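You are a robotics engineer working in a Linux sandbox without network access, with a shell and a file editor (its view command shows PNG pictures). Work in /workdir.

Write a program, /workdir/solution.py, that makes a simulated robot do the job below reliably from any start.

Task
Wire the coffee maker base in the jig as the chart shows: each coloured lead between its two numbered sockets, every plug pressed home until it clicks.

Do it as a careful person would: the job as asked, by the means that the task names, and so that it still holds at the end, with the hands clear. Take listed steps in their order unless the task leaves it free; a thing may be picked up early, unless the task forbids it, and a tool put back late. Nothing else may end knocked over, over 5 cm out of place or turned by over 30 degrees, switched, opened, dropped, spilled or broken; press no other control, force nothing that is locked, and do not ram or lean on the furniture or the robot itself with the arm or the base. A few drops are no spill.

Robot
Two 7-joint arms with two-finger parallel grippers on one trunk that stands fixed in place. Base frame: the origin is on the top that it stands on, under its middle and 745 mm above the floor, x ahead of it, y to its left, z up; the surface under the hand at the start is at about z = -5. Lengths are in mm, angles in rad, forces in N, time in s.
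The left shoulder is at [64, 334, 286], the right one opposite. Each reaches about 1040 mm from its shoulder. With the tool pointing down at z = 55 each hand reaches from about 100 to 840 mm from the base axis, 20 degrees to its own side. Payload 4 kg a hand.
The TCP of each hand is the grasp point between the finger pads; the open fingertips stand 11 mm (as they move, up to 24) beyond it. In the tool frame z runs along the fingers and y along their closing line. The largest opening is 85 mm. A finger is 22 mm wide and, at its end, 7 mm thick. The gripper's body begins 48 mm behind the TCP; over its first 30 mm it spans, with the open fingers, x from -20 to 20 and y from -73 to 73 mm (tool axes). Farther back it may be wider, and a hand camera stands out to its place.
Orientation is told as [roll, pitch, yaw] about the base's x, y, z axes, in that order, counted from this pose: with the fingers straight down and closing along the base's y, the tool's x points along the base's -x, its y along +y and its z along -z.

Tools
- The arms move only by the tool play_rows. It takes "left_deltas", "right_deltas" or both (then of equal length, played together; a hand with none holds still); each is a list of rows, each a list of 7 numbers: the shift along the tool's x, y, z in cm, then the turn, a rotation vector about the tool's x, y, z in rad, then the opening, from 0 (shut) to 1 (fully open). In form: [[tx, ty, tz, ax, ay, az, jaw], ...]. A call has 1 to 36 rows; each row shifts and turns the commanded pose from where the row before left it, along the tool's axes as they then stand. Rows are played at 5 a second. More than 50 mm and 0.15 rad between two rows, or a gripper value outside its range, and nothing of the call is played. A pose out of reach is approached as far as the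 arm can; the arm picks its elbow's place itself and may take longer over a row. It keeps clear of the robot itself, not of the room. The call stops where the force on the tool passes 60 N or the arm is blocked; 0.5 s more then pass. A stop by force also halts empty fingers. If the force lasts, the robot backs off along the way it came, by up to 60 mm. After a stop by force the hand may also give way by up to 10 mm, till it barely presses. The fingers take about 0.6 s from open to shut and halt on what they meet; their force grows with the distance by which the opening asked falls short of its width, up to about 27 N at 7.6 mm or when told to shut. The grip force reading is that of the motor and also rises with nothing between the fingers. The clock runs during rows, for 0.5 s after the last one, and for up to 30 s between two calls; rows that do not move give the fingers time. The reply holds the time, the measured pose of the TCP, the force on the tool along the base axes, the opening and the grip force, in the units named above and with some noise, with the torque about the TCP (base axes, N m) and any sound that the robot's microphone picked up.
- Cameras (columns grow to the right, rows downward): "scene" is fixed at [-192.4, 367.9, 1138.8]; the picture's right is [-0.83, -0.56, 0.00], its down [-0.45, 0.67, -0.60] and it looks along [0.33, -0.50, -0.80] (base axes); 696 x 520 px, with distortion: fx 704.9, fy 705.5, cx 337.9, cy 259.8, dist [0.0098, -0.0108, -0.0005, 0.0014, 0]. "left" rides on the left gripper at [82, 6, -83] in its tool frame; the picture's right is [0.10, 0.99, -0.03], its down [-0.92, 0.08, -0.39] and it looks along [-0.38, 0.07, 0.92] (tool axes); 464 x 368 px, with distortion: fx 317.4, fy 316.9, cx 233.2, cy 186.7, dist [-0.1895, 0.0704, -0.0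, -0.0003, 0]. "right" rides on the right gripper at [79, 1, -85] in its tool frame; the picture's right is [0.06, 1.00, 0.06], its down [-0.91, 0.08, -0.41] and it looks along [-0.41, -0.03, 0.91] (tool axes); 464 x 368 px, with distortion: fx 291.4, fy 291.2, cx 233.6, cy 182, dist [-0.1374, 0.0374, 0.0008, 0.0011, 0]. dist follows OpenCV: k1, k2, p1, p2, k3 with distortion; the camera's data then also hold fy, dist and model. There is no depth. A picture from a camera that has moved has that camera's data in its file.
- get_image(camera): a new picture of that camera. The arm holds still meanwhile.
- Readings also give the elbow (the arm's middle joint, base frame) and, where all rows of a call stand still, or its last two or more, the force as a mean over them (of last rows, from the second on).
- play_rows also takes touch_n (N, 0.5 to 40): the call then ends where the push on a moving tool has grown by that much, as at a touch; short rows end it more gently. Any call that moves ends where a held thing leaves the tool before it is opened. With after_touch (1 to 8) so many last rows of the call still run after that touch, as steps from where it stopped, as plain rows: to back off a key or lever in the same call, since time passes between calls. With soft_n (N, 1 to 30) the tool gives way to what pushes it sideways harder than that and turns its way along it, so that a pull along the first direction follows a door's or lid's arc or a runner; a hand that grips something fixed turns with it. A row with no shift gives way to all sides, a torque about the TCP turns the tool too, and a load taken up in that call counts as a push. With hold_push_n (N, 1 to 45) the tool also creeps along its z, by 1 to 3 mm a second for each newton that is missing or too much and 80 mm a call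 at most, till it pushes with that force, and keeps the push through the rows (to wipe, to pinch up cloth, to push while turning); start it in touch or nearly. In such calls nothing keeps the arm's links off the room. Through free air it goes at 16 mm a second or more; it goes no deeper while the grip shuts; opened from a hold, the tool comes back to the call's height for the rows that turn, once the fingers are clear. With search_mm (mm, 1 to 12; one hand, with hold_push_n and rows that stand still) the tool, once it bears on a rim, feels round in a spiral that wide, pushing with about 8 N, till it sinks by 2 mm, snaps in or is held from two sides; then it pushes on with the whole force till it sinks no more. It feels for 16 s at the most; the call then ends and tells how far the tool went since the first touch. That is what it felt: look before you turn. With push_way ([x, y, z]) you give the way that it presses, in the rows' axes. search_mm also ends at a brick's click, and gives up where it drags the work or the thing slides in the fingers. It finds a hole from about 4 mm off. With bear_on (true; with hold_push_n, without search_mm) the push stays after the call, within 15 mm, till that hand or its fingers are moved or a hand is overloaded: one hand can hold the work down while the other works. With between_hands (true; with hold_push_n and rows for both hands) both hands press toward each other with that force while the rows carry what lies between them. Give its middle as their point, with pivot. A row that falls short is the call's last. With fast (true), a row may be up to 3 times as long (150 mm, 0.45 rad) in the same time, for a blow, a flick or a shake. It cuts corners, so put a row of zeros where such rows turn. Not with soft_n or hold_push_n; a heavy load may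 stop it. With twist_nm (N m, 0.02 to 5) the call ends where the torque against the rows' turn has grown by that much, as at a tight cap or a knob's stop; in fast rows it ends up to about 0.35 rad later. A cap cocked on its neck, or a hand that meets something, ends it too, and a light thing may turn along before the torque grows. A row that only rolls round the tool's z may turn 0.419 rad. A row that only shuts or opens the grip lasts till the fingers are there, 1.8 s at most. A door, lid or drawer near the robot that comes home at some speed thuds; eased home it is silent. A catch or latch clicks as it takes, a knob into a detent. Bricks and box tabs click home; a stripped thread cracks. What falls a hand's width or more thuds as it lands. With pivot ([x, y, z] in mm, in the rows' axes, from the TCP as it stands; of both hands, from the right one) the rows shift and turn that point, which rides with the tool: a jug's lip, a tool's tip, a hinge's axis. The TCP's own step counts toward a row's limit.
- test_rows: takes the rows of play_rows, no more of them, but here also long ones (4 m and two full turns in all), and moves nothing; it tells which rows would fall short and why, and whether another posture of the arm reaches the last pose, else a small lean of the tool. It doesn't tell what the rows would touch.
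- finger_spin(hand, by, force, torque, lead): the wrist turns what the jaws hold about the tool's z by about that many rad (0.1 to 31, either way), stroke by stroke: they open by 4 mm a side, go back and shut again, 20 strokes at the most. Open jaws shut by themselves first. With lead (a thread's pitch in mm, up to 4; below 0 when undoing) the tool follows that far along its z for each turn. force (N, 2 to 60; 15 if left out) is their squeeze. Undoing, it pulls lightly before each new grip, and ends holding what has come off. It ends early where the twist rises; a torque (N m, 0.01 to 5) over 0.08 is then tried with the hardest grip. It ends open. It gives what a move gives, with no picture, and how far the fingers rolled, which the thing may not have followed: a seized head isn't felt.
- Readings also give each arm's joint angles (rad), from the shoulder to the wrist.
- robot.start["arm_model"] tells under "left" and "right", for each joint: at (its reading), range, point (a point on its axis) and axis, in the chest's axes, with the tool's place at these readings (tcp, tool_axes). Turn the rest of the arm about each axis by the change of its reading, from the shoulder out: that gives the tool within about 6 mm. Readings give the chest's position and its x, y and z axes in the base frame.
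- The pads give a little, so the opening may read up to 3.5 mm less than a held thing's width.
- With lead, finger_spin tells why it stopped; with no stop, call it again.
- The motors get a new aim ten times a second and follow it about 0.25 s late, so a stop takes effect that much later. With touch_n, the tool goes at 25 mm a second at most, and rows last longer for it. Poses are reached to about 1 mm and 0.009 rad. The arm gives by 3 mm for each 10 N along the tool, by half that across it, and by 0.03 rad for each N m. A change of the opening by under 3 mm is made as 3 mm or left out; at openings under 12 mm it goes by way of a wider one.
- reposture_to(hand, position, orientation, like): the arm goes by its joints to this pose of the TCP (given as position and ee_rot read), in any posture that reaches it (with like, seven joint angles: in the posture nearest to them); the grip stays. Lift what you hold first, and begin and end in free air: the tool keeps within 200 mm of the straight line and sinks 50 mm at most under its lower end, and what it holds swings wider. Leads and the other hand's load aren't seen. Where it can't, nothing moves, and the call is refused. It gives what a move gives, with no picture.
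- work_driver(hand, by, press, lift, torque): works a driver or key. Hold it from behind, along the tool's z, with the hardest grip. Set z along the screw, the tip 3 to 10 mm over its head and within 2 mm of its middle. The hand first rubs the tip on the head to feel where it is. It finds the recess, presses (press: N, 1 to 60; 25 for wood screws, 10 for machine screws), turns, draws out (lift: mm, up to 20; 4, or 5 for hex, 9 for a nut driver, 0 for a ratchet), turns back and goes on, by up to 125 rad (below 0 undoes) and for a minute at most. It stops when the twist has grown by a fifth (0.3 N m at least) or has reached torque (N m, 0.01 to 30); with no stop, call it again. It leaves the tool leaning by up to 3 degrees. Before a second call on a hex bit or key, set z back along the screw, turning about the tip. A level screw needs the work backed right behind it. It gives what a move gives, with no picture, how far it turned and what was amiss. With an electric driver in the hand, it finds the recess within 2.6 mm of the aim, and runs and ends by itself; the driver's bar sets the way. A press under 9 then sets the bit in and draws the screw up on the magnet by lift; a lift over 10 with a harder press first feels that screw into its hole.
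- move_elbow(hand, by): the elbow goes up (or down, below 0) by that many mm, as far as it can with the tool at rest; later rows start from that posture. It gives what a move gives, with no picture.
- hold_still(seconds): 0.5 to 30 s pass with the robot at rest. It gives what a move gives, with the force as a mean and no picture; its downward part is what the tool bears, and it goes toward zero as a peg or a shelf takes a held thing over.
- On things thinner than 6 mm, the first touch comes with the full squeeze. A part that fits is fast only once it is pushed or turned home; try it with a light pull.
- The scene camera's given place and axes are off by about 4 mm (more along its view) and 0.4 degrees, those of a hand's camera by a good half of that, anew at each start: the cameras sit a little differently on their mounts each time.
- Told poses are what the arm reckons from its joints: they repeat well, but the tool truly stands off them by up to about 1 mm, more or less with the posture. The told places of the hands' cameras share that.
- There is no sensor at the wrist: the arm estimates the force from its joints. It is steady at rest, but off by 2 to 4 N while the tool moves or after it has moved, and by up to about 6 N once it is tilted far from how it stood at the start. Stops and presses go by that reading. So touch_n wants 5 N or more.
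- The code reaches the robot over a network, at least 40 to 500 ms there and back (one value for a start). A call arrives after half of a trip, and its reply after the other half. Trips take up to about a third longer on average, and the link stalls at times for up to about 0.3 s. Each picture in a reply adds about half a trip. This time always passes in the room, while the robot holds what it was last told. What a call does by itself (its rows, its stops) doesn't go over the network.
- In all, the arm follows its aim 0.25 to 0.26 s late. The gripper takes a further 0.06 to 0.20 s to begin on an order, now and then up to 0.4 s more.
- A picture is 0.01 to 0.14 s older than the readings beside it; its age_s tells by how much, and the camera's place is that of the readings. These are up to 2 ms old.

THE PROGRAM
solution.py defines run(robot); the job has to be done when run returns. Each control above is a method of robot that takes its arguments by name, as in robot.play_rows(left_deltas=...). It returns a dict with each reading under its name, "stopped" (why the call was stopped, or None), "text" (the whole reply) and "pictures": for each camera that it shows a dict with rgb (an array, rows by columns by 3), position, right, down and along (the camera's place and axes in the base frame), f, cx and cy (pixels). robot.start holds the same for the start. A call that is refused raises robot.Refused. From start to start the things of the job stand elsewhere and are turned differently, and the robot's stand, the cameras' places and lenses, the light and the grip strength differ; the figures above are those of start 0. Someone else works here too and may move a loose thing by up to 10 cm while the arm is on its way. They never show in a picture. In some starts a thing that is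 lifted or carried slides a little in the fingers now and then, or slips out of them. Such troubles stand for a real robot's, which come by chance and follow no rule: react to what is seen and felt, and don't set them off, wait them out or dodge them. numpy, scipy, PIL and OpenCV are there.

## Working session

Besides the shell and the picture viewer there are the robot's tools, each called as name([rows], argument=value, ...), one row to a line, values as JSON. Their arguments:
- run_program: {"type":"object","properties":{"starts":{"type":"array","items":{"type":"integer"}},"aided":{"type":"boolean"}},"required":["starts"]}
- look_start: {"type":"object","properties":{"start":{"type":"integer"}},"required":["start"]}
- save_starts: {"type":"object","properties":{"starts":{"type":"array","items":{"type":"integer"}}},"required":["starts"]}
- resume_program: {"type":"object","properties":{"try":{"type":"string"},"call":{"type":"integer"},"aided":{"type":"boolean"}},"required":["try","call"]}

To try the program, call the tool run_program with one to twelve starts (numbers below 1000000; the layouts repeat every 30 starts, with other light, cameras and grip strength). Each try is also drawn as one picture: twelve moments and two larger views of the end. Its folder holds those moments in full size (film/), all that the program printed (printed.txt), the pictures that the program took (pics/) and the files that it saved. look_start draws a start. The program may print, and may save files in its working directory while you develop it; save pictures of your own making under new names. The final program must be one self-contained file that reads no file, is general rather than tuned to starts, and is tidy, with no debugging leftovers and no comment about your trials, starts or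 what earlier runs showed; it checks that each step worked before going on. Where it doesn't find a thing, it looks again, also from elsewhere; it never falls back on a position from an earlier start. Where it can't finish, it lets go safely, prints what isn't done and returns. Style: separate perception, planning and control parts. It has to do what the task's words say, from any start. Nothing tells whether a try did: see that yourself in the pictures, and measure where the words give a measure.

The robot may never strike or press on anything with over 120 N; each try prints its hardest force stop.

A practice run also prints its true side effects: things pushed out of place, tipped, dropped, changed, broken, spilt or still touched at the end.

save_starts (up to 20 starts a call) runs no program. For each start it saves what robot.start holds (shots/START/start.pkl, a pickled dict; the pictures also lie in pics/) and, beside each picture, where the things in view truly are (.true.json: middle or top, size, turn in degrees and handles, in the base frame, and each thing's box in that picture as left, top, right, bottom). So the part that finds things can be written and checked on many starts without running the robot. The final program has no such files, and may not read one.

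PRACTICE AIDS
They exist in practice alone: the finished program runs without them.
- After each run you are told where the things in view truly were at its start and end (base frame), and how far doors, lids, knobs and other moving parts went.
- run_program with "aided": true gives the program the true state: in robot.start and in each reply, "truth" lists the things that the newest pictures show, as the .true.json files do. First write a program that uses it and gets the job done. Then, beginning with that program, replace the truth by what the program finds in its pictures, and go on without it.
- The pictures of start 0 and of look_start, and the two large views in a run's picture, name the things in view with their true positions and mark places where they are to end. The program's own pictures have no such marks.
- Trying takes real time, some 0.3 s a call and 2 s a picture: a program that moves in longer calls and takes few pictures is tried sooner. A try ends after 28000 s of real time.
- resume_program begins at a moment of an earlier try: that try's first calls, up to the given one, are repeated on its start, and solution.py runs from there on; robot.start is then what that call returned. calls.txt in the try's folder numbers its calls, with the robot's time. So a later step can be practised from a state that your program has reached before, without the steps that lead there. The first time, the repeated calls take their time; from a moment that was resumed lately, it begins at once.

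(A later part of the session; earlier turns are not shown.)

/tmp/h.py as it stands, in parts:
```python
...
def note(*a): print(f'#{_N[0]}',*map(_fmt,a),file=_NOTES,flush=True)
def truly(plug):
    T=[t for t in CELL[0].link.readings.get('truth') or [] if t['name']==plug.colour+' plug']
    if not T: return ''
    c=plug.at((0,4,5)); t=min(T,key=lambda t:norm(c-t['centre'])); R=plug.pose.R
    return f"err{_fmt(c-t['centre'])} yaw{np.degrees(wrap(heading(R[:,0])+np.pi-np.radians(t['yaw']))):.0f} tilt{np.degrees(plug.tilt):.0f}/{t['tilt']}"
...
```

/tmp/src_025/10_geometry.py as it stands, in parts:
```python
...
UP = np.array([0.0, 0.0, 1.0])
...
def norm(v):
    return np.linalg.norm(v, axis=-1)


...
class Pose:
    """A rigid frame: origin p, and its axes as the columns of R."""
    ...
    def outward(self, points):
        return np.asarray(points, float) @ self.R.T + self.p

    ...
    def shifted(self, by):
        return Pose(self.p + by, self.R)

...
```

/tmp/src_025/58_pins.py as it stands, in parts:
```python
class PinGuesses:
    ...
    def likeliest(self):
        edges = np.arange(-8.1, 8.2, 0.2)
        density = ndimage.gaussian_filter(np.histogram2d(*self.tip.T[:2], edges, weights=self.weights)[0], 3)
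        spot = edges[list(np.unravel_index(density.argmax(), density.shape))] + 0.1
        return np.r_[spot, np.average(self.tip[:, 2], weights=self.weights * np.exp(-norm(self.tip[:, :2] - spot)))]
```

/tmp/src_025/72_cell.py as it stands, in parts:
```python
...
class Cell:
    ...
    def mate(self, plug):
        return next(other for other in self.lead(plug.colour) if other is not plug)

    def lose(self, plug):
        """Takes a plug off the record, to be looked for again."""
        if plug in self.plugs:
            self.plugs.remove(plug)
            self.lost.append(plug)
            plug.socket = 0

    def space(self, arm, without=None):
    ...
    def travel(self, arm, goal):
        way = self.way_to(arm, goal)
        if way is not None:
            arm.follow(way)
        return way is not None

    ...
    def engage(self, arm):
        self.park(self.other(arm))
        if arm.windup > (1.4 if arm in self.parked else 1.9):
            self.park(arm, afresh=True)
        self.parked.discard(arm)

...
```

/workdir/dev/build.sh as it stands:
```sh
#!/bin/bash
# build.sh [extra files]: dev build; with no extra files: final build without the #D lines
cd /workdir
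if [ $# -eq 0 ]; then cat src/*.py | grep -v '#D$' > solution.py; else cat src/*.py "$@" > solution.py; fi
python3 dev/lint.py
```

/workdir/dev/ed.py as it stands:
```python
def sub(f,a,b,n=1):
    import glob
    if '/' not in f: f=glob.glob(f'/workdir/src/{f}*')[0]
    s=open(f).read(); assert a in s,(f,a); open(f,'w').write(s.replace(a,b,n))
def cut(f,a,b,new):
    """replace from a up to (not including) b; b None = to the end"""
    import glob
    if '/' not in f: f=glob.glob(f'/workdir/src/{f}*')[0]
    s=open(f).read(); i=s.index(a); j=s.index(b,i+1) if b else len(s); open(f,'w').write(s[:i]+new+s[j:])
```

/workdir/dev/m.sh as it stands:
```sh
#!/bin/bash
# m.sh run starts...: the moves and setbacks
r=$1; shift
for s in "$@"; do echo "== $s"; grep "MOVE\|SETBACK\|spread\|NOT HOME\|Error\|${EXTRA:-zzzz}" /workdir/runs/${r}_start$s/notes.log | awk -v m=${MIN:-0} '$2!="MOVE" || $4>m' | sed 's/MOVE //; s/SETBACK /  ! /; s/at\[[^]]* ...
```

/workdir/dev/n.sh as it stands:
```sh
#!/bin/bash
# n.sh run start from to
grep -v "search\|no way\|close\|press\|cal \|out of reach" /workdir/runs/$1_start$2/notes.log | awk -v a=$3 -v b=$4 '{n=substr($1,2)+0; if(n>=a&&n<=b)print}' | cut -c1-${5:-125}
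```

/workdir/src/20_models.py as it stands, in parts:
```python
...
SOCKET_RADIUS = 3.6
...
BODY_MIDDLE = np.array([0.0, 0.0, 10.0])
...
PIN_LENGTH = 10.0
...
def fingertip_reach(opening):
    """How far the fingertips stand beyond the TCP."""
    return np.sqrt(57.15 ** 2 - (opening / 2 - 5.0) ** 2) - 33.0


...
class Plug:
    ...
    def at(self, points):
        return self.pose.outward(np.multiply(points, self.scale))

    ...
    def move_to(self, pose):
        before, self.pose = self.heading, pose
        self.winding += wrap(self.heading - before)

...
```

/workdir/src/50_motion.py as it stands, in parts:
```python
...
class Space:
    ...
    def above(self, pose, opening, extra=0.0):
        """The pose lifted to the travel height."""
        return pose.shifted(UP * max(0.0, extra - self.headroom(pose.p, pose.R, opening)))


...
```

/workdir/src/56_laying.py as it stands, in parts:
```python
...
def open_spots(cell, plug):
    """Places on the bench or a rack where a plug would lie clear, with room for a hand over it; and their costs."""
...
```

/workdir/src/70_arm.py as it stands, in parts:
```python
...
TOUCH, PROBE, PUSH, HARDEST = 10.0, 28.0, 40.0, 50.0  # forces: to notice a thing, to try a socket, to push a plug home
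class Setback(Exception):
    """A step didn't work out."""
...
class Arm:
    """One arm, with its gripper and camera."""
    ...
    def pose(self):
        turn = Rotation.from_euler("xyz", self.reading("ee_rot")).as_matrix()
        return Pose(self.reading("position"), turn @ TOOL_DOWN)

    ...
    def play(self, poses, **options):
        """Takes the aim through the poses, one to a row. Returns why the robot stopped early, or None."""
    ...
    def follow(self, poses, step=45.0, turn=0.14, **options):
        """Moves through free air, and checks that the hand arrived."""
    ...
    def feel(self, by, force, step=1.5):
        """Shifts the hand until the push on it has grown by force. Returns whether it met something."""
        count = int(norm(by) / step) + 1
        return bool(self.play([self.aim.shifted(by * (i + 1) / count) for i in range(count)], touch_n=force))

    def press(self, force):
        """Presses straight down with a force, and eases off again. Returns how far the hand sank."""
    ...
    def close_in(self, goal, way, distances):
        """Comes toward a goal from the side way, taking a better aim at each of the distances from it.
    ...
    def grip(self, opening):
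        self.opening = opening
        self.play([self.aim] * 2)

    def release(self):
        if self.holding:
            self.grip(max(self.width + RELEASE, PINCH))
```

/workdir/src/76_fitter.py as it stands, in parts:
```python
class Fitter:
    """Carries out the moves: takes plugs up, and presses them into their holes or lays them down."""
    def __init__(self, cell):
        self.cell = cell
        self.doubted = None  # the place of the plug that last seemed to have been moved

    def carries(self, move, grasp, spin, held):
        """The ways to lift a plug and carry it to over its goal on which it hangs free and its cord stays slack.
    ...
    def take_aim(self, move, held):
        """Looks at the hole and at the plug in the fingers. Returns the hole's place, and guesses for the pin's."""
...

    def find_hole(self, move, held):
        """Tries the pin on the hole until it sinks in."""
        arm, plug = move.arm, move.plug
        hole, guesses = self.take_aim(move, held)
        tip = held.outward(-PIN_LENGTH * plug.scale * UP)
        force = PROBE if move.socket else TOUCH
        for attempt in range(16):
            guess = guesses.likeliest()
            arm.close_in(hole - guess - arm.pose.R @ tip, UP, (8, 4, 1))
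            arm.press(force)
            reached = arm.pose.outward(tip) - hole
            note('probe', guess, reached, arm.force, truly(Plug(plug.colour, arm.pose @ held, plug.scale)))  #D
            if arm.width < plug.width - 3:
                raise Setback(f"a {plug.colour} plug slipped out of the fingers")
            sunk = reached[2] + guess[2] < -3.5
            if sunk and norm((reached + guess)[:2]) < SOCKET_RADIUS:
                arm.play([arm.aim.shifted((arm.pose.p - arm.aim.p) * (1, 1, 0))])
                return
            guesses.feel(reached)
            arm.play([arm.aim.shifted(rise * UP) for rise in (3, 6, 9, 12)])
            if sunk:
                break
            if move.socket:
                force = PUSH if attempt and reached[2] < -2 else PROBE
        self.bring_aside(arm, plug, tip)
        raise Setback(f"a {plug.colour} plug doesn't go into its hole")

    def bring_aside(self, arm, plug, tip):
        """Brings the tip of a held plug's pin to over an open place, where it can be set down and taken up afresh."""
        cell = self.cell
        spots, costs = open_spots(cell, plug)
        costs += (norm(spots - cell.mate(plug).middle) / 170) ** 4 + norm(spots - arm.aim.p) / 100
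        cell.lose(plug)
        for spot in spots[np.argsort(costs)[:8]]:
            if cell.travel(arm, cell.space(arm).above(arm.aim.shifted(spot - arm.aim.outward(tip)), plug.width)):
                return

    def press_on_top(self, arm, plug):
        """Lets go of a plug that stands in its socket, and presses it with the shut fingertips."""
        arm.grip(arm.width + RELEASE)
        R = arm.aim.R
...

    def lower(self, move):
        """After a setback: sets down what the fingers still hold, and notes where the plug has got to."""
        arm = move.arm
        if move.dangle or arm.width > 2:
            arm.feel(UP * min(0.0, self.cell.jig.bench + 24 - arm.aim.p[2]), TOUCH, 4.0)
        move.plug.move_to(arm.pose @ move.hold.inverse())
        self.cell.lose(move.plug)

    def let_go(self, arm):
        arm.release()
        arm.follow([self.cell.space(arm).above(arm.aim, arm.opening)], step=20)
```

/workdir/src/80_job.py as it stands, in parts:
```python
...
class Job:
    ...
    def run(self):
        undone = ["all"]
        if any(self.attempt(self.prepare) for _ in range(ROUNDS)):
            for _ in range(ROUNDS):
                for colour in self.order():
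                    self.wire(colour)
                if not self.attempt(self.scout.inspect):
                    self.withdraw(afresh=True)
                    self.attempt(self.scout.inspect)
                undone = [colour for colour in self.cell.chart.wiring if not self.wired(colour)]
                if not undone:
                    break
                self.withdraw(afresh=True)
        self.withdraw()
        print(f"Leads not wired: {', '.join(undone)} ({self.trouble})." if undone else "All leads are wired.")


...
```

```bash
cd /workdir && python3 - <<'E'
exec(open('dev/ed.py').read())
sub('76','''seemed to have been moved
''','''seemed to have been moved
        self.stubborn = []  # the moves whose plugs only went home under the fingertips
''')
cut('76','    def find_hole(self, move, held):','    def lower(self, move):','''    def find_hole(self, move, held):
        """Tries the pin on the hole until it sinks in. Returns whether it did."""
        arm, plug = move.arm, move.plug
        hole, guesses = self.take_aim(move, held)
        tip = held.outward(-PIN_LENGTH * plug.scale * UP)
        force = PROBE if move.socket else TOUCH
        for attempt in range(16):
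            guess = guesses.likeliest()
            arm.close_in(hole - guess - arm.pose.R @ tip, UP, (8, 4, 1))
            arm.press(force)
            reached = arm.pose.outward(tip) - hole
            note('probe', guess, reached, arm.force, truly(Plug(plug.colour, arm.pose @ held, plug.scale)))  #D
            if arm.width < plug.width - 3:
                raise Setback(f"a {plug.colour} plug slipped out of the fingers")
            sunk = reached[2] + guess[2] < -3.5
            if sunk and norm((reached + guess)[:2]) < SOCKET_RADIUS:
                arm.play([arm.aim.shifted((arm.pose.p - arm.aim.p) * (1, 1, 0))])
                return True
            guesses.feel(reached)
            arm.play([arm.aim.shifted(rise * UP) for rise in (3, 6, 9, 12)])
            if sunk:
                break
            if move.socket:
                force = PUSH if attempt and reached[2] < -2 else PROBE
        return False

    def press_home(self, move, clicks):
        """Presses a plug until more than so many clicks have been heard. Returns False if its pin proves to be free."""
        link, arm = self.cell.link, move.arm
        if arm.press(PUSH) > 0.5 or link.clicks == clicks:
            arm.press(HARDEST if link.clicks == clicks else PUSH)
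        if link.clicks == clicks:
            start = arm.aim
            if not arm.feel(6 * start.R[:, 1], 0.7 * TOUCH, 1.0):
                return False
            arm.play([start])
            self.press_on_top(arm, move.plug)
            self.stubborn.append(move)
        return True

    def press_on_top(self, arm, plug):
        """Lets go of a plug that stands in its socket, and presses it with the shut fingertips."""
        arm.release()
        R = arm.aim.R
        edge = R @ (np.clip(-100 * R[2, 0], -10, 10), 0, fingertip_reach(0))
        over = Pose(plug.at(2 * BODY_MIDDLE) + (PIN_LENGTH + 6) * UP - edge, R)
        arm.follow([arm.aim.shifted((over.p[2] - arm.aim.p[2]) * UP), over], step=8)
        arm.grip(0.0)
        arm.feel(-(PIN_LENGTH + 12) * UP, TOUCH)
        arm.press(HARDEST)
        arm.follow([over], step=8)

    def press_again(self, move):
        """Presses a stubborn plug once more, since a cord may have lain under it when it clicked."""
        cell, arm = self.cell, move.arm
        cell.engage(arm)
        if move.plug.socket and cell.travel(arm, cell.space(arm).above(move.grasp, arm.opening)):
            try:
                self.press_on_top(arm, move.plug)
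            finally:
                self.let_go(arm)
            note('again', truly(move.plug))  #D

    def insert(self, move, held):
        link, arm, plug = self.cell.link, move.arm, move.plug
        clicks, found = link.clicks, self.find_hole(move, held)
        plug.move_to(move.goal)
        if not found or (move.socket and not self.press_home(move, clicks)):
            self.bring_aside(arm, plug, held)
            raise Setback(f"a {plug.colour} plug doesn't go into its hole")
        if move.socket and link.clicks == clicks:
            arm.release()
            raise Setback(f"a {plug.colour} plug didn't click")
        plug.socket = move.socket
        plug.racked += not move.socket
        note('in', truly(plug))  #D

    def bring_aside(self, arm, plug, held):
        """Brings a held plug to over an open place, where it can be set down and taken up afresh."""
        cell = self.cell
        spots, costs = open_spots(cell, plug)
        costs += (norm(spots - cell.mate(plug).middle) / 170) ** 4 + norm(spots - arm.aim.p) / 100
        cell.lose(plug)
        for spot in spots[np.argsort(costs)[:8]]:
            if cell.travel(arm, cell.space(arm).above(arm.aim.shifted(spot - (arm.aim @ held).p), plug.width)):
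                return

''')
sub('80','''                if not self.attempt(self.scout.inspect):''','''                while self.fitter.stubborn:
                    self.attempt(self.fitter.press_again, self.fitter.stubborn.pop())
                if not self.attempt(self.scout.inspect):''')
E
cat > dev/e_stub.py <<'E'
# every third socket insertion: weak presses in the fingers, so the lateral test and the presses on top are used; one forced miss
_ph=Fitter.press_home; _pr=Arm.press; _pt=Fitter.press_on_top; _ins=Fitter.insert; _K=[0]; _WEAK=[False]
def _pr2(self,force): return _pr(self,min(force,10.5) if _WEAK[0] else force)
def _pt2(self,arm,plug): _WEAK[0]=False; note('TOP'); return _pt(self,arm,plug)
def _ins2(self,move,held):
    _K[0]+=1; _WEAK[0]=_K[0] in (2,3,7)
    try: return _ins(self,move,held)
    finally: _WEAK[0]=False
Arm.press=_pr2; Fitter.press_on_top=_pt2; Fitter.insert=_ins2
E
cat dev/hooks.py dev/e_stub.py > /tmp/h.py; dev/build.sh /tmp/h.py
```

```text
(no output)
```

run_program(starts=[274,303,313,316,322], aided=true)

```text
start 274: the program ran to its end; ended at 652 s after 347 calls; force stops 0; side effects: none; picture: runs/033_start274/film.png
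truly, at the start (base frame, mm): brown lead middle [273.0, 55.0, 5.0]; brown plug middle [257.0, -28.0, 18.0], turned -175.0 degrees; brown plug middle [304.0, -24.0, 18.0], turned -175.0 degrees; blue lead middle [375.0, 64.0, 5.0]; blue plug middle [359.0, -19.0, 18.0], turned -175.0 degrees; blue plug middle [406.0, -15.0, 18.0], turned -175.0 degrees; red lead middle [318.0, -464.0, 5.0]; red plug middle [288.0, -385.0, 18.0], turned 5.0 degrees; red plug middle [334.0, -381.0, 18.0], turned 5.0 degrees; green lead middle [420.0, -455.0, 5.0]; green plug middle [390.0, -376.0, 18.0], turned 5.0 degrees; green plug middle [436.0, -372.0, 18.0], turned 5.0 degrees; wiring chart middle [612.0, -109.0, 127.0], turned -99.0 degrees; crate middle [448.0, -740.0, 28.0], turned 6.0 degrees; crate middle [755.0, -589.0, 28.0], turned -83.0 degrees
truly, at the end (base frame, mm): brown lead middle [222.0, -118.0, 28.0]; brown plug middle [288.0, -187.0, 49.0], turned -120.0 degrees; brown plug middle [290.0, -118.0, 49.0], turned -135.0 degrees; blue lead middle [412.0, -148.0, 44.0]; blue plug middle [341.0, -113.0, 49.0], turned 165.0 degrees; blue plug middle [391.0, -278.0, 49.0], turned 165.0 degrees; red lead middle [280.0, -331.0, 32.0]; red plug middle [293.0, -234.0, 49.0], turned -30.0 degrees; red plug middle [324.0, -291.0, 49.0], turned 15.0 degrees; green lead middle [399.0, -232.0, 47.0]; green plug middle [360.0, -208.0, 49.0], turned 30.0 degrees; green plug middle [389.0, -116.0, 49.0], turned 45.0 degrees; crate middle [407.0, 341.0, 28.0], turned 12.0 degrees; crate middle [694.0, 321.0, 53.0], turned -84.0 degrees; crate middle [448.0, -740.0, 28.0], turned 6.0 degrees
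All leads are wired.

start 303: the program ran to its end; ended at 536 s after 315 calls; force stops 1, the hardest at 63 N; side effects: none; picture: runs/033_start303/film.png
truly, at the start (base frame, mm): brown lead middle [288.0, 83.0, 3.0]; brown plug middle [256.0, 4.0, 16.0], turned 174.0 degrees; brown plug middle [304.0, -1.0, 16.0], turned 174.0 degrees; blue lead middle [394.0, 72.0, 3.0]; blue plug middle [363.0, -6.0, 16.0], turned 174.0 degrees; blue plug middle [411.0, -11.0, 16.0], turned 174.0 degrees; red lead middle [236.0, -436.0, 3.0]; red plug middle [220.0, -353.0, 16.0], turned -6.0 degrees; red plug middle [269.0, -358.0, 16.0], turned -6.0 degrees; green lead middle [343.0, -447.0, 3.0]; green plug middle [327.0, -363.0, 16.0], turned -6.0 degrees; green plug middle [375.0, -368.0, 16.0], turned -6.0 degrees; wiring chart middle [557.0, -205.0, 120.0], turned -95.0 degrees; crate middle [324.0, -726.0, 27.0], turned -16.0 degrees; crate middle [647.0, -727.0, 27.0], turned 88.0 degrees
truly, at the end (base frame, mm): brown lead middle [209.0, -78.0, 22.0]; brown plug middle [258.0, -158.0, 49.0], turned -120.0 degrees; brown plug middle [274.0, -87.0, 48.0], turned -150.0 degrees; blue lead middle [387.0, -141.0, 43.0]; blue plug middle [326.0, -92.0, 49.0], turned 150.0 degrees; blue plug middle [346.0, -269.0, 49.0], turned 165.0 degrees; red lead middle [195.0, -279.0, 30.0]; red plug middle [253.0, -205.0, 49.0], turned -60.0 degrees; red plug middle [271.0, -271.0, 49.0], turned -45.0 degrees; green lead middle [359.0, -224.0, 46.0]; green plug middle [327.0, -193.0, 48.0], turned 13.0 degrees; green plug middle [375.0, -105.0, 49.0], turned 30.0 degrees; crate middle [324.0, -726.0, 27.0], turned -16.0 degrees
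All leads are wired.

start 313: the program ran to its end; ended at 670 s after 345 calls; force stops 0; side effects: none; picture: runs/033_start313/film.png
truly, at the start (base frame, mm): brown lead middle [274.0, 46.0, 5.0]; brown plug middle [256.0, -37.0, 17.0], turned -176.0 degrees; brown plug middle [303.0, -34.0, 17.0], turned -176.0 degrees; blue lead middle [378.0, 52.0, 5.0]; blue plug middle [360.0, -30.0, 17.0], turned -176.0 degrees; blue plug middle [408.0, -27.0, 17.0], turned -176.0 degrees; red lead middle [307.0, -474.0, 5.0]; red plug middle [279.0, -395.0, 17.0], turned 4.0 degrees; red plug middle [326.0, -392.0, 17.0], turned 4.0 degrees; green lead middle [412.0, -467.0, 5.0]; green plug middle [383.0, -388.0, 17.0], turned 4.0 degrees; green plug middle [431.0, -385.0, 17.0], turned 4.0 degrees; wiring chart middle [638.0, -124.0, 123.0], turned -83.0 degrees; crate middle [468.0, -739.0, 27.0], turned -8.0 degrees; crate middle [762.0, -655.0, 27.0], turned -84.0 degrees
truly, at the end (base frame, mm): brown lead middle [221.0, -125.0, 23.0]; brown plug middle [284.0, -196.0, 49.0], turned -120.0 degrees; brown plug middle [287.0, -127.0, 49.0], turned -135.0 degrees; blue lead middle [408.0, -159.0, 43.0]; blue plug middle [339.0, -122.0, 49.0], turned 165.0 degrees; blue plug middle [387.0, -291.0, 49.0], turned 165.0 degrees; red lead middle [273.0, -342.0, 32.0]; red plug middle [288.0, -245.0, 49.0], turned -30.0 degrees; red plug middle [318.0, -303.0, 49.0], turned 15.0 degrees; green lead middle [394.0, -244.0, 47.0]; green plug middle [356.0, -219.0, 49.0], turned 30.0 degrees; green plug middle [388.0, -126.0, 49.0], turned 45.0 degrees; crate middle [331.0, 332.0, 27.0], turned 4.0 degrees; crate middle [685.0, 316.0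, 56.0], turned -93.0 degrees; crate middle [468.0, -739.0, 27.0], turned -8.0 degrees
All leads are wired.

start 316: the program ran to its end; ended at 1100 s after 669 calls; force stops 0; side effects: none; picture: runs/033_start316/film.png
truly, at the start (base frame, mm): brown lead middle [241.0, 108.0, 5.0]; brown plug middle [222.0, 26.0, 16.0], turned -179.0 degrees; brown plug middle [264.0, 28.0, 16.0], turned -178.0 degrees; blue lead middle [333.0, 110.0, 5.0]; blue plug middle [315.0, 29.0, 16.0], turned -179.0 degrees; blue plug middle [357.0, 30.0, 16.0], turned -178.0 degrees; red lead middle [255.0, -411.0, 5.0]; red plug middle [231.0, -331.0, 16.0], turned 1.0 degrees; red plug middle [274.0, -330.0, 16.0], turned 2.0 degrees; green lead middle [347.0, -409.0, 5.0]; green plug middle [324.0, -329.0, 16.0], turned 1.0 degrees; green plug middle [366.0, -327.0, 16.0], turned 2.0 degrees; wiring chart middle [621.0, -139.0, 133.0], turned -90.0 degrees; crate middle [326.0, -666.0, 34.0], turned 26.0 degrees
truly, at the end (base frame, mm): brown lead middle [199.0, -53.0, 19.0]; brown plug middle [242.0, -136.0, 44.0], turned -120.0 degrees; brown plug middle [248.0, -73.0, 44.0], turned -150.0 degrees; blue lead middle [361.0, -100.0, 34.0]; blue plug middle [293.0, -72.0, 44.0], turned 165.0 degrees; blue plug middle [331.0, -223.0, 44.0], turned 150.0 degrees; red lead middle [196.0, -251.0, 22.0]; red plug middle [243.0, -177.0, 44.0], turned -60.0 degrees; red plug middle [266.0, -231.0, 44.0], turned -30.0 degrees; green lead middle [350.0, -184.0, 41.0]; green plug middle [306.0, -158.0, 44.0], turned 30.0 degrees; green plug middle [338.0, -77.0, 44.0], turned 60.0 degrees; crate middle [326.0, -666.0, 34.0], turned 26.0 degrees;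 crate middle [331.0, 384.0, 34.0], turned -3.0 degrees; crate middle [641.0, 372.0, 54.0], turned -101.0 degrees
All leads are wired.

start 322: the program ran to its end; ended at 987 s after 604 calls; force stops 0; side effects: none; picture: runs/033_start322/film.png
truly, at the start (base frame, mm): brown lead middle [204.0, -35.0, 1.0]; brown plug middle [175.0, -114.0, 13.0], turned 175.0 degrees; brown plug middle [220.0, -118.0, 13.0], turned 175.0 degrees; blue lead middle [303.0, -43.0, 1.0]; blue plug middle [274.0, -122.0, 13.0], turned 175.0 degrees; blue plug middle [319.0, -125.0, 13.0], turned 176.0 degrees; red lead middle [162.0, -553.0, 1.0]; red plug middle [146.0, -471.0, 13.0], turned -5.0 degrees; red plug middle [192.0, -475.0, 13.0], turned -4.0 degrees; green lead middle [262.0, -561.0, 1.0]; green plug middle [246.0, -479.0, 13.0], turned -5.0 degrees; green plug middle [291.0, -483.0, 13.0], turned -4.0 degrees; wiring chart middle [503.0, -365.0, 116.0], turned -73.0 degrees; crate middle [647.0, 131.0, 95.0], turned -95.0 degrees; crate middle [549.0, -763.0, 91.0], turned -88.0 degrees; crate middle [358.0, 263.0, 24.0], turned -6.0 degrees
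truly, at the end (base frame, mm): brown lead middle [119.0, -210.0, 17.0]; brown plug middle [178.0, -277.0, 43.0], turned -121.0 degrees; brown plug middle [191.0, -212.0, 43.0], turned -120.0 degrees; blue lead middle [301.0, -253.0, 36.0]; blue plug middle [241.0, -214.0, 43.0], turned 150.0 degrees; blue plug middle [262.0, -379.0, 43.0], turned 165.0 degrees; red lead middle [177.0, -425.0, 29.0]; red plug middle [179.0, -323.0, 43.0], turned 0.0 degrees; red plug middle [198.0, -382.0, 43.0], turned 30.0 degrees; green lead middle [279.0, -336.0, 40.0]; green plug middle [245.0, -307.0, 43.0], turned 45.0 degrees; green plug middle [287.0, -224.0, 43.0], turned 45.0 degrees; crate middle [358.0, 263.0, 24.0], turned -6.0 degrees; crate middle [647.0, 131.0, 95.0], turned -95.0 degrees; crate middle [213.0, -856.0, 24.0], turned -9.0 degrees; crate middle [549.0, -763.0, 91.0], turned -88.0 degrees
All leads are wired.
```

```bash
cd /workdir && grep -n "stopped" runs/033_start303/calls.log | grep -v "None" | head -20; cat dev/build.sh; ls dev
```

```text
69:#69 117s t=112.4 play_rows left 19 {'touch_n': 28.0} p[261.0, -159.7, 72.4] F[0.8, -2.4, 0.4] w15.1 q[1.48, 0.81, 0.52, 1.54, -0.47, 0.92, -0.28] ['heard: snap', "stopped in row 17 (left hand): the force on the tool changed by as much as was asked; the commanded pose now lies on the row's line, as far along as the tool got"]
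71:#71 121s t=116.7 play_rows left 24 {'touch_n': 40.0} p[261.0, -159.6, 72.7] F[-1.3, 0.2, 1.1] w15.1 q[1.47, 0.8, 0.51, 1.54, -0.46, 0.92, -0.29] ["stopped in row 14 (left hand): the force on the tool changed by as much as was asked; the commanded pose now lies on the row's line, as far along as the tool got"]
95:#95 163s t=154.1 play_rows left 12 {'touch_n': 10.5} p[275.8, -90.7, 76.9] F[0.0, 0.3, -0.4] w15.1 q[1.34, 0.68, 0.38, 1.74, -0.34, 0.78, 0.26] ["stopped in row 9 (left hand): the force on the tool changed by as much as was asked; the commanded pose now lies on the row's line, as far along as the tool got"]
97:#97 166s t=156.6 play_rows left 12 {'touch_n': 10.5} p[275.8, -90.6, 76.2] F[-0.2, 1.0, -1.8] w15.1 q[1.34, 0.68, 0.38, 1.74, -0.34, 0.78, 0.25] ["stopped in row 6 (left hand): the force on the tool changed by as much as was asked; the commanded pose now lies on the row's line, as far along as the tool got"]
98:#98 167s t=158.2 play_rows left 12 {'touch_n': 10.5} p[275.8, -90.6, 76.2] F[-0.2, 0.8, -1.4] w15.1 q[1.34, 0.68, 0.38, 1.74, -0.34, 0.78, 0.25] ["stopped in row 5 (left hand): the force on the tool changed by as much as was asked; the commanded pose now lies on the row's line, as far along as the tool got"]
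99:#99 169s t=160.1 play_rows left 6 {'touch_n': 7.0} p[275.6, -90.9, 76.3] F[-0.8, 3.1, -0.9] w15.1 q[1.34, 0.68, 0.38, 1.74, -0.33, 0.78, 0.24] ["stopped in row 6 (left hand): the force on the tool changed by as much as was asked; the commanded pose now lies on the row's line, as far along as the tool got"]
104:#104 176s t=168.5 play_rows left 15 {'touch_n': 10.0} p[276.2, -91.5, 92.4] F[-0.5, 0.5, -0.8] w0.0 q[1.34, 0.66, 0.38, 1.72, -0.31, 0.82, 0.23] ["stopped in row 13 (left hand): the force on the tool changed by as much as was asked; the commanded pose now lies on the row's line, as far along as the tool got"]
106:#106 182s t=173.3 play_rows left 25 {'touch_n': 40.0} p[275.5, -91.5, 88.2] F[-0.7, 0.9, 0.1] w0.0 q[1.33, 0.66, 0.36, 1.74, -0.31, 0.79, 0.23] ['heard: snap', "stopped in row 16 (left hand): the force on the tool changed by as much as was asked; the commanded pose now lies on the row's line, as far along as the tool got"]
132:#132 234s t=219.5 play_rows left 11 {'touch_n': 10.5} p[257.0, -202.9, 72.2] F[0.4, 0.7, 0.8] w15.1 q[1.54, 0.9, 0.62, 1.38, -0.56, 1.04, -1.34] ['heard: snap', "stopped in row 11 (left hand): the force on the tool changed by as much as was asked; the commanded pose now lies on the row's line, as far along as the tool got"]
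134:#134 236s t=221.9 play_rows left 11 {'touch_n': 10.5} p[257.0, -202.9, 72.2] F[0.1, 1.1, 0.6] w15.1 q[1.54, 0.9, 0.62, 1.38, -0.56, 1.04, -1.34] ["stopped in row 5 (left hand): the force on the tool changed by as much as was asked; the commanded pose now lies on the row's line, as far along as the tool got"]
160:#160 285s t=265.3 play_rows right 24 {'touch_n': 28.0} p[278.9, -262.7, 74.8] F[0.6, -1.0, 3.2] w15.1 q[0.16, 0.55, -0.38, 2.22, 0.4, 0.8, -0.08] ['heard: snap', "stopped in row 19 (right hand): the force on the tool changed by as much as was asked; the commanded pose now lies on the row's line, as far along as the tool got"]
162:#162 291s t=270.1 play_rows right 30 {'touch_n': 40.0} p[278.9, -262.7, 75.0] F[-1.2, 0.5, 4.3] w15.1 q[0.16, 0.55, -0.38, 2.22, 0.4, 0.8, -0.08] ["stopped in row 17 (right hand): the force on the tool changed by as much as was asked; the commanded pose now lies on the row's line, as far along as the tool got"]
188:#188 357s t=320.2 play_rows left 19 {'touch_n': 28.0} p[324.1, -95.5, 72.4] F[1.5, -1.0, 0.4] w15.1 q[0.92, 0.72, -0.14, 1.64, 0.14, 0.78, 0.96] ['heard: snap', "stopped in row 18 (left hand): the force on the tool changed by as much as was asked; the commanded pose now lies on the row's line, as far along as the tool got"]
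190:#190 363s t=324.6 play_rows left 25 {'touch_n': 40.0} p[324.3, -95.6, 72.5] F[0.1, 0.3, 0.8] w15.1 q[0.92, 0.72, -0.15, 1.63, 0.14, 0.79, 0.96] ["stopped in row 15 (left hand): the force on the tool changed by as much as was asked; the commanded pose now lies on the row's line, as far along as the tool got"]
216:#216 433s t=369.4 play_rows right 23 {'touch_n': 28.0} p[344.8, -273.3, 71.3] F[3.2, 1.3, 1.8] w15.1 q[0.14, 0.42, -0.06, 2.33, 0.04, 0.39, -2.06] ['heard: snap', "stopped in row 21 (right hand): the force on the tool changed by as much as was asked; the commanded pose now lies on the row's line, as far along as the tool got"]
218:#218 438s t=373.8 play_rows right 28 {'touch_n': 40.0} p[344.8, -273.4, 71.5] F[0.4, 1.9, 3.4] w15.1 q[0.14, 0.42, -0.05, 2.33, 0.03, 0.39, -2.05] ["stopped in row 15 (right hand): the force on the tool changed by as much as was asked; the commanded pose now lies on the row's line, as far along as the tool got"]
242:#242 502s t=415.5 play_rows right 16 {'touch_n': 10.5} p[326.1, -189.7, 78.3] F[1.6, -2.3, 4.2] w15.1 q[-0.1, 0.56, -0.8, 2.27, 0.76, 0.6, 0.55] ["stopped in row 11 (right hand): the force on the tool changed by as much as was asked; the commanded pose now lies on the row's line, as far along as the tool got"]
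244:#244 506s t=417.9 play_rows right 16 {'touch_n': 10.5} p[326.1, -189.9, 78.2] F[0.8, 0.1, 3.2] w15.1 q[-0.11, 0.56, -0.8, 2.27, 0.76, 0.6, 0.56] ["stopped in row 5 (right hand): the force on the tool changed by as much as was asked; the commanded pose now lies on the row's line, as far along as the tool got"]
245:#245 508s t=419.6 play_rows right 16 {'touch_n': 10.5} p[326.1, -189.9, 78.2] F[0.5, 0.2, 3.0] w15.1 q[-0.11, 0.56, -0.8, 2.27, 0.75, 0.6, 0.56] ["stopped in row 6 (right hand): the force on the tool changed by as much as was asked; the commanded pose now lies on the row's line, as far along as the tool got"]
246:#246 511s t=421.3 play_rows right 6 {'touch_n': 7.0} p[326.2, -189.9, 78.6] F[-0.8, 0.3, 2.3] w15.1 q[-0.11, 0.56, -0.81, 2.27, 0.75, 0.6, 0.56] ["stopped in row 5 (right hand): the force on the tool changed by as much as was asked; the commanded pose now lies on the row's line, as far along as the tool got"]
#!/bin/bash
# build.sh [extra files]: dev build; with no extra files: final build without the #D lines
cd /workdir
if [ $# -eq 0 ]; then cat src/*.py | grep -v '#D$' > solution.py; else cat src/*.py "$@" > solution.py; fi
python3 dev/lint.py
build.sh
cam0.py
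common.py
e_aside.py
e_drop.py
e_hang.py
e_jam.py
e_lying.py
e_stub.py
ed.py
hooks.py
lib0.py
lint.py
m.sh
m1.png
m2.png
mont.py
n.sh
plan.sh
run_collect.py
st.py
st2.py
t1.py
t10.py
t11.py
t12.py
t13.py
t14.py
t15.py
t16.py
t17.py
t18.py
t19.py
t2.py
t20.py
t21.py
t22.py
t23.py
t24.py
t25.py
t26.py
t27.py
t3.py
t30.py
t31.py
t4.py
t40.py
t41.py
t42.py
t43.py
t44.py
t45.py
t46.py
t47.py
t48.py
t49.py
t5.py
t50.py
t51.py
t52.py
t53.py
t54.py
t6.py
t7.py
t8.py
t9.py
x1.py
z.png
```

```bash
cd /workdir && MIN=6.5 dev/m.sh 033 316 322 | head -80
```

```text
== 316
#185   ! a brown plug doesn't go into its hole
#302   ! a brown plug doesn't go into its hole
#506   ! a blue plug doesn't go into its hole
#525 blue 7.6 l x29>0 h120 y t32/30 turn18
== 322
#188   ! a brown plug doesn't go into its hole
#209 brown 9.8 r x-39>0 h-162 x t11/43 turn20  l x-39>1 h135 x t73/10 turn-63
#326   ! a brown plug doesn't go into its hole
#349 brown 7.6 l x-45>0 h-180 y t32/30 turn-3
#434 red 9.5 l x-73>4 h-90 y t30/30 turn-47
```

```bash
cd /workdir && grep -n "60 N\|passes\|passed" runs/033_start303/calls.log | head; cat dev/e_stub.py; dev/n.sh 033 316 150 190 | cut -c1-260
```

```text
301:#301 643s t=518.1 play_rows left 25 {'touch_n': 40.0} p[276.5, -90.8, 88.0] F[-1.4, 1.1, 2.8] w0.0 q[1.09, 0.64, 0.0, 1.73, 0.0, 0.77, -0.05] ['stops so far: 1, the hardest at 63 N', 'stopped in row 15 (left hand): the force on the tool passed its limit at 63 N (the readings are from after the stop); the commanded pose is now the measured one']
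# every third socket insertion: weak presses in the fingers, so the lateral test and the presses on top are used; one forced miss
_ph=Fitter.press_home; _pr=Arm.press; _pt=Fitter.press_on_top; _ins=Fitter.insert; _K=[0]; _WEAK=[False]
def _pr2(self,force): return _pr(self,min(force,10.5) if _WEAK[0] else force)
def _pt2(self,arm,plug): _WEAK[0]=False; note('TOP'); return _pt(self,arm,plug)
def _ins2(self,move,held):
    _K[0]+=1; _WEAK[0]=_K[0] in (2,3,7)
    try: return _ins(self,move,held)
    finally: _WEAK[0]=False
Arm.press=_pr2; Fitter.press_on_top=_pt2; Fitter.insert=_ins2
#154 probe [0.80 -0.60 0.93] [-0.6 -0.1 -2.4] [1.3 0.2 1.3] err[-0.31 0.75 -0.43] yaw0 tilt0/0
#159 probe [0.40 -1.20 0.96] [-0.4 0.0 -2.9] [0.20 0.40 -0.10] err[-0.07 -0.02 0.04] yaw0 tilt0/0
#164 probe [0.40 -1.00 1.06] [-0.1 0.1 -2.9] [0.9 -1.2 0.1] err[0.23 0.08 0.04] yaw0 tilt0/0
#169 probe [0.40 -1.00 1.16] [0.2 0.3 -2.4] [1.1 0.0 1.2] err[0.53 0.23 0.55] yaw0 tilt0/0
#174 probe [0.4 -1.4 1.1] [-0.1 0.2 -2.9] [0.6 -0.5 1.8] err[0.23 0.18 0.04] yaw0 tilt0/0
#179 probe [0.2 -1.4 1.1] [-0.3 0.2 -2.9] [0.6 -0.5 1.5] err[-0.01 0.18 0.03] yaw0 tilt1/1
#185 SETBACK a brown plug doesn't go into its hole
```

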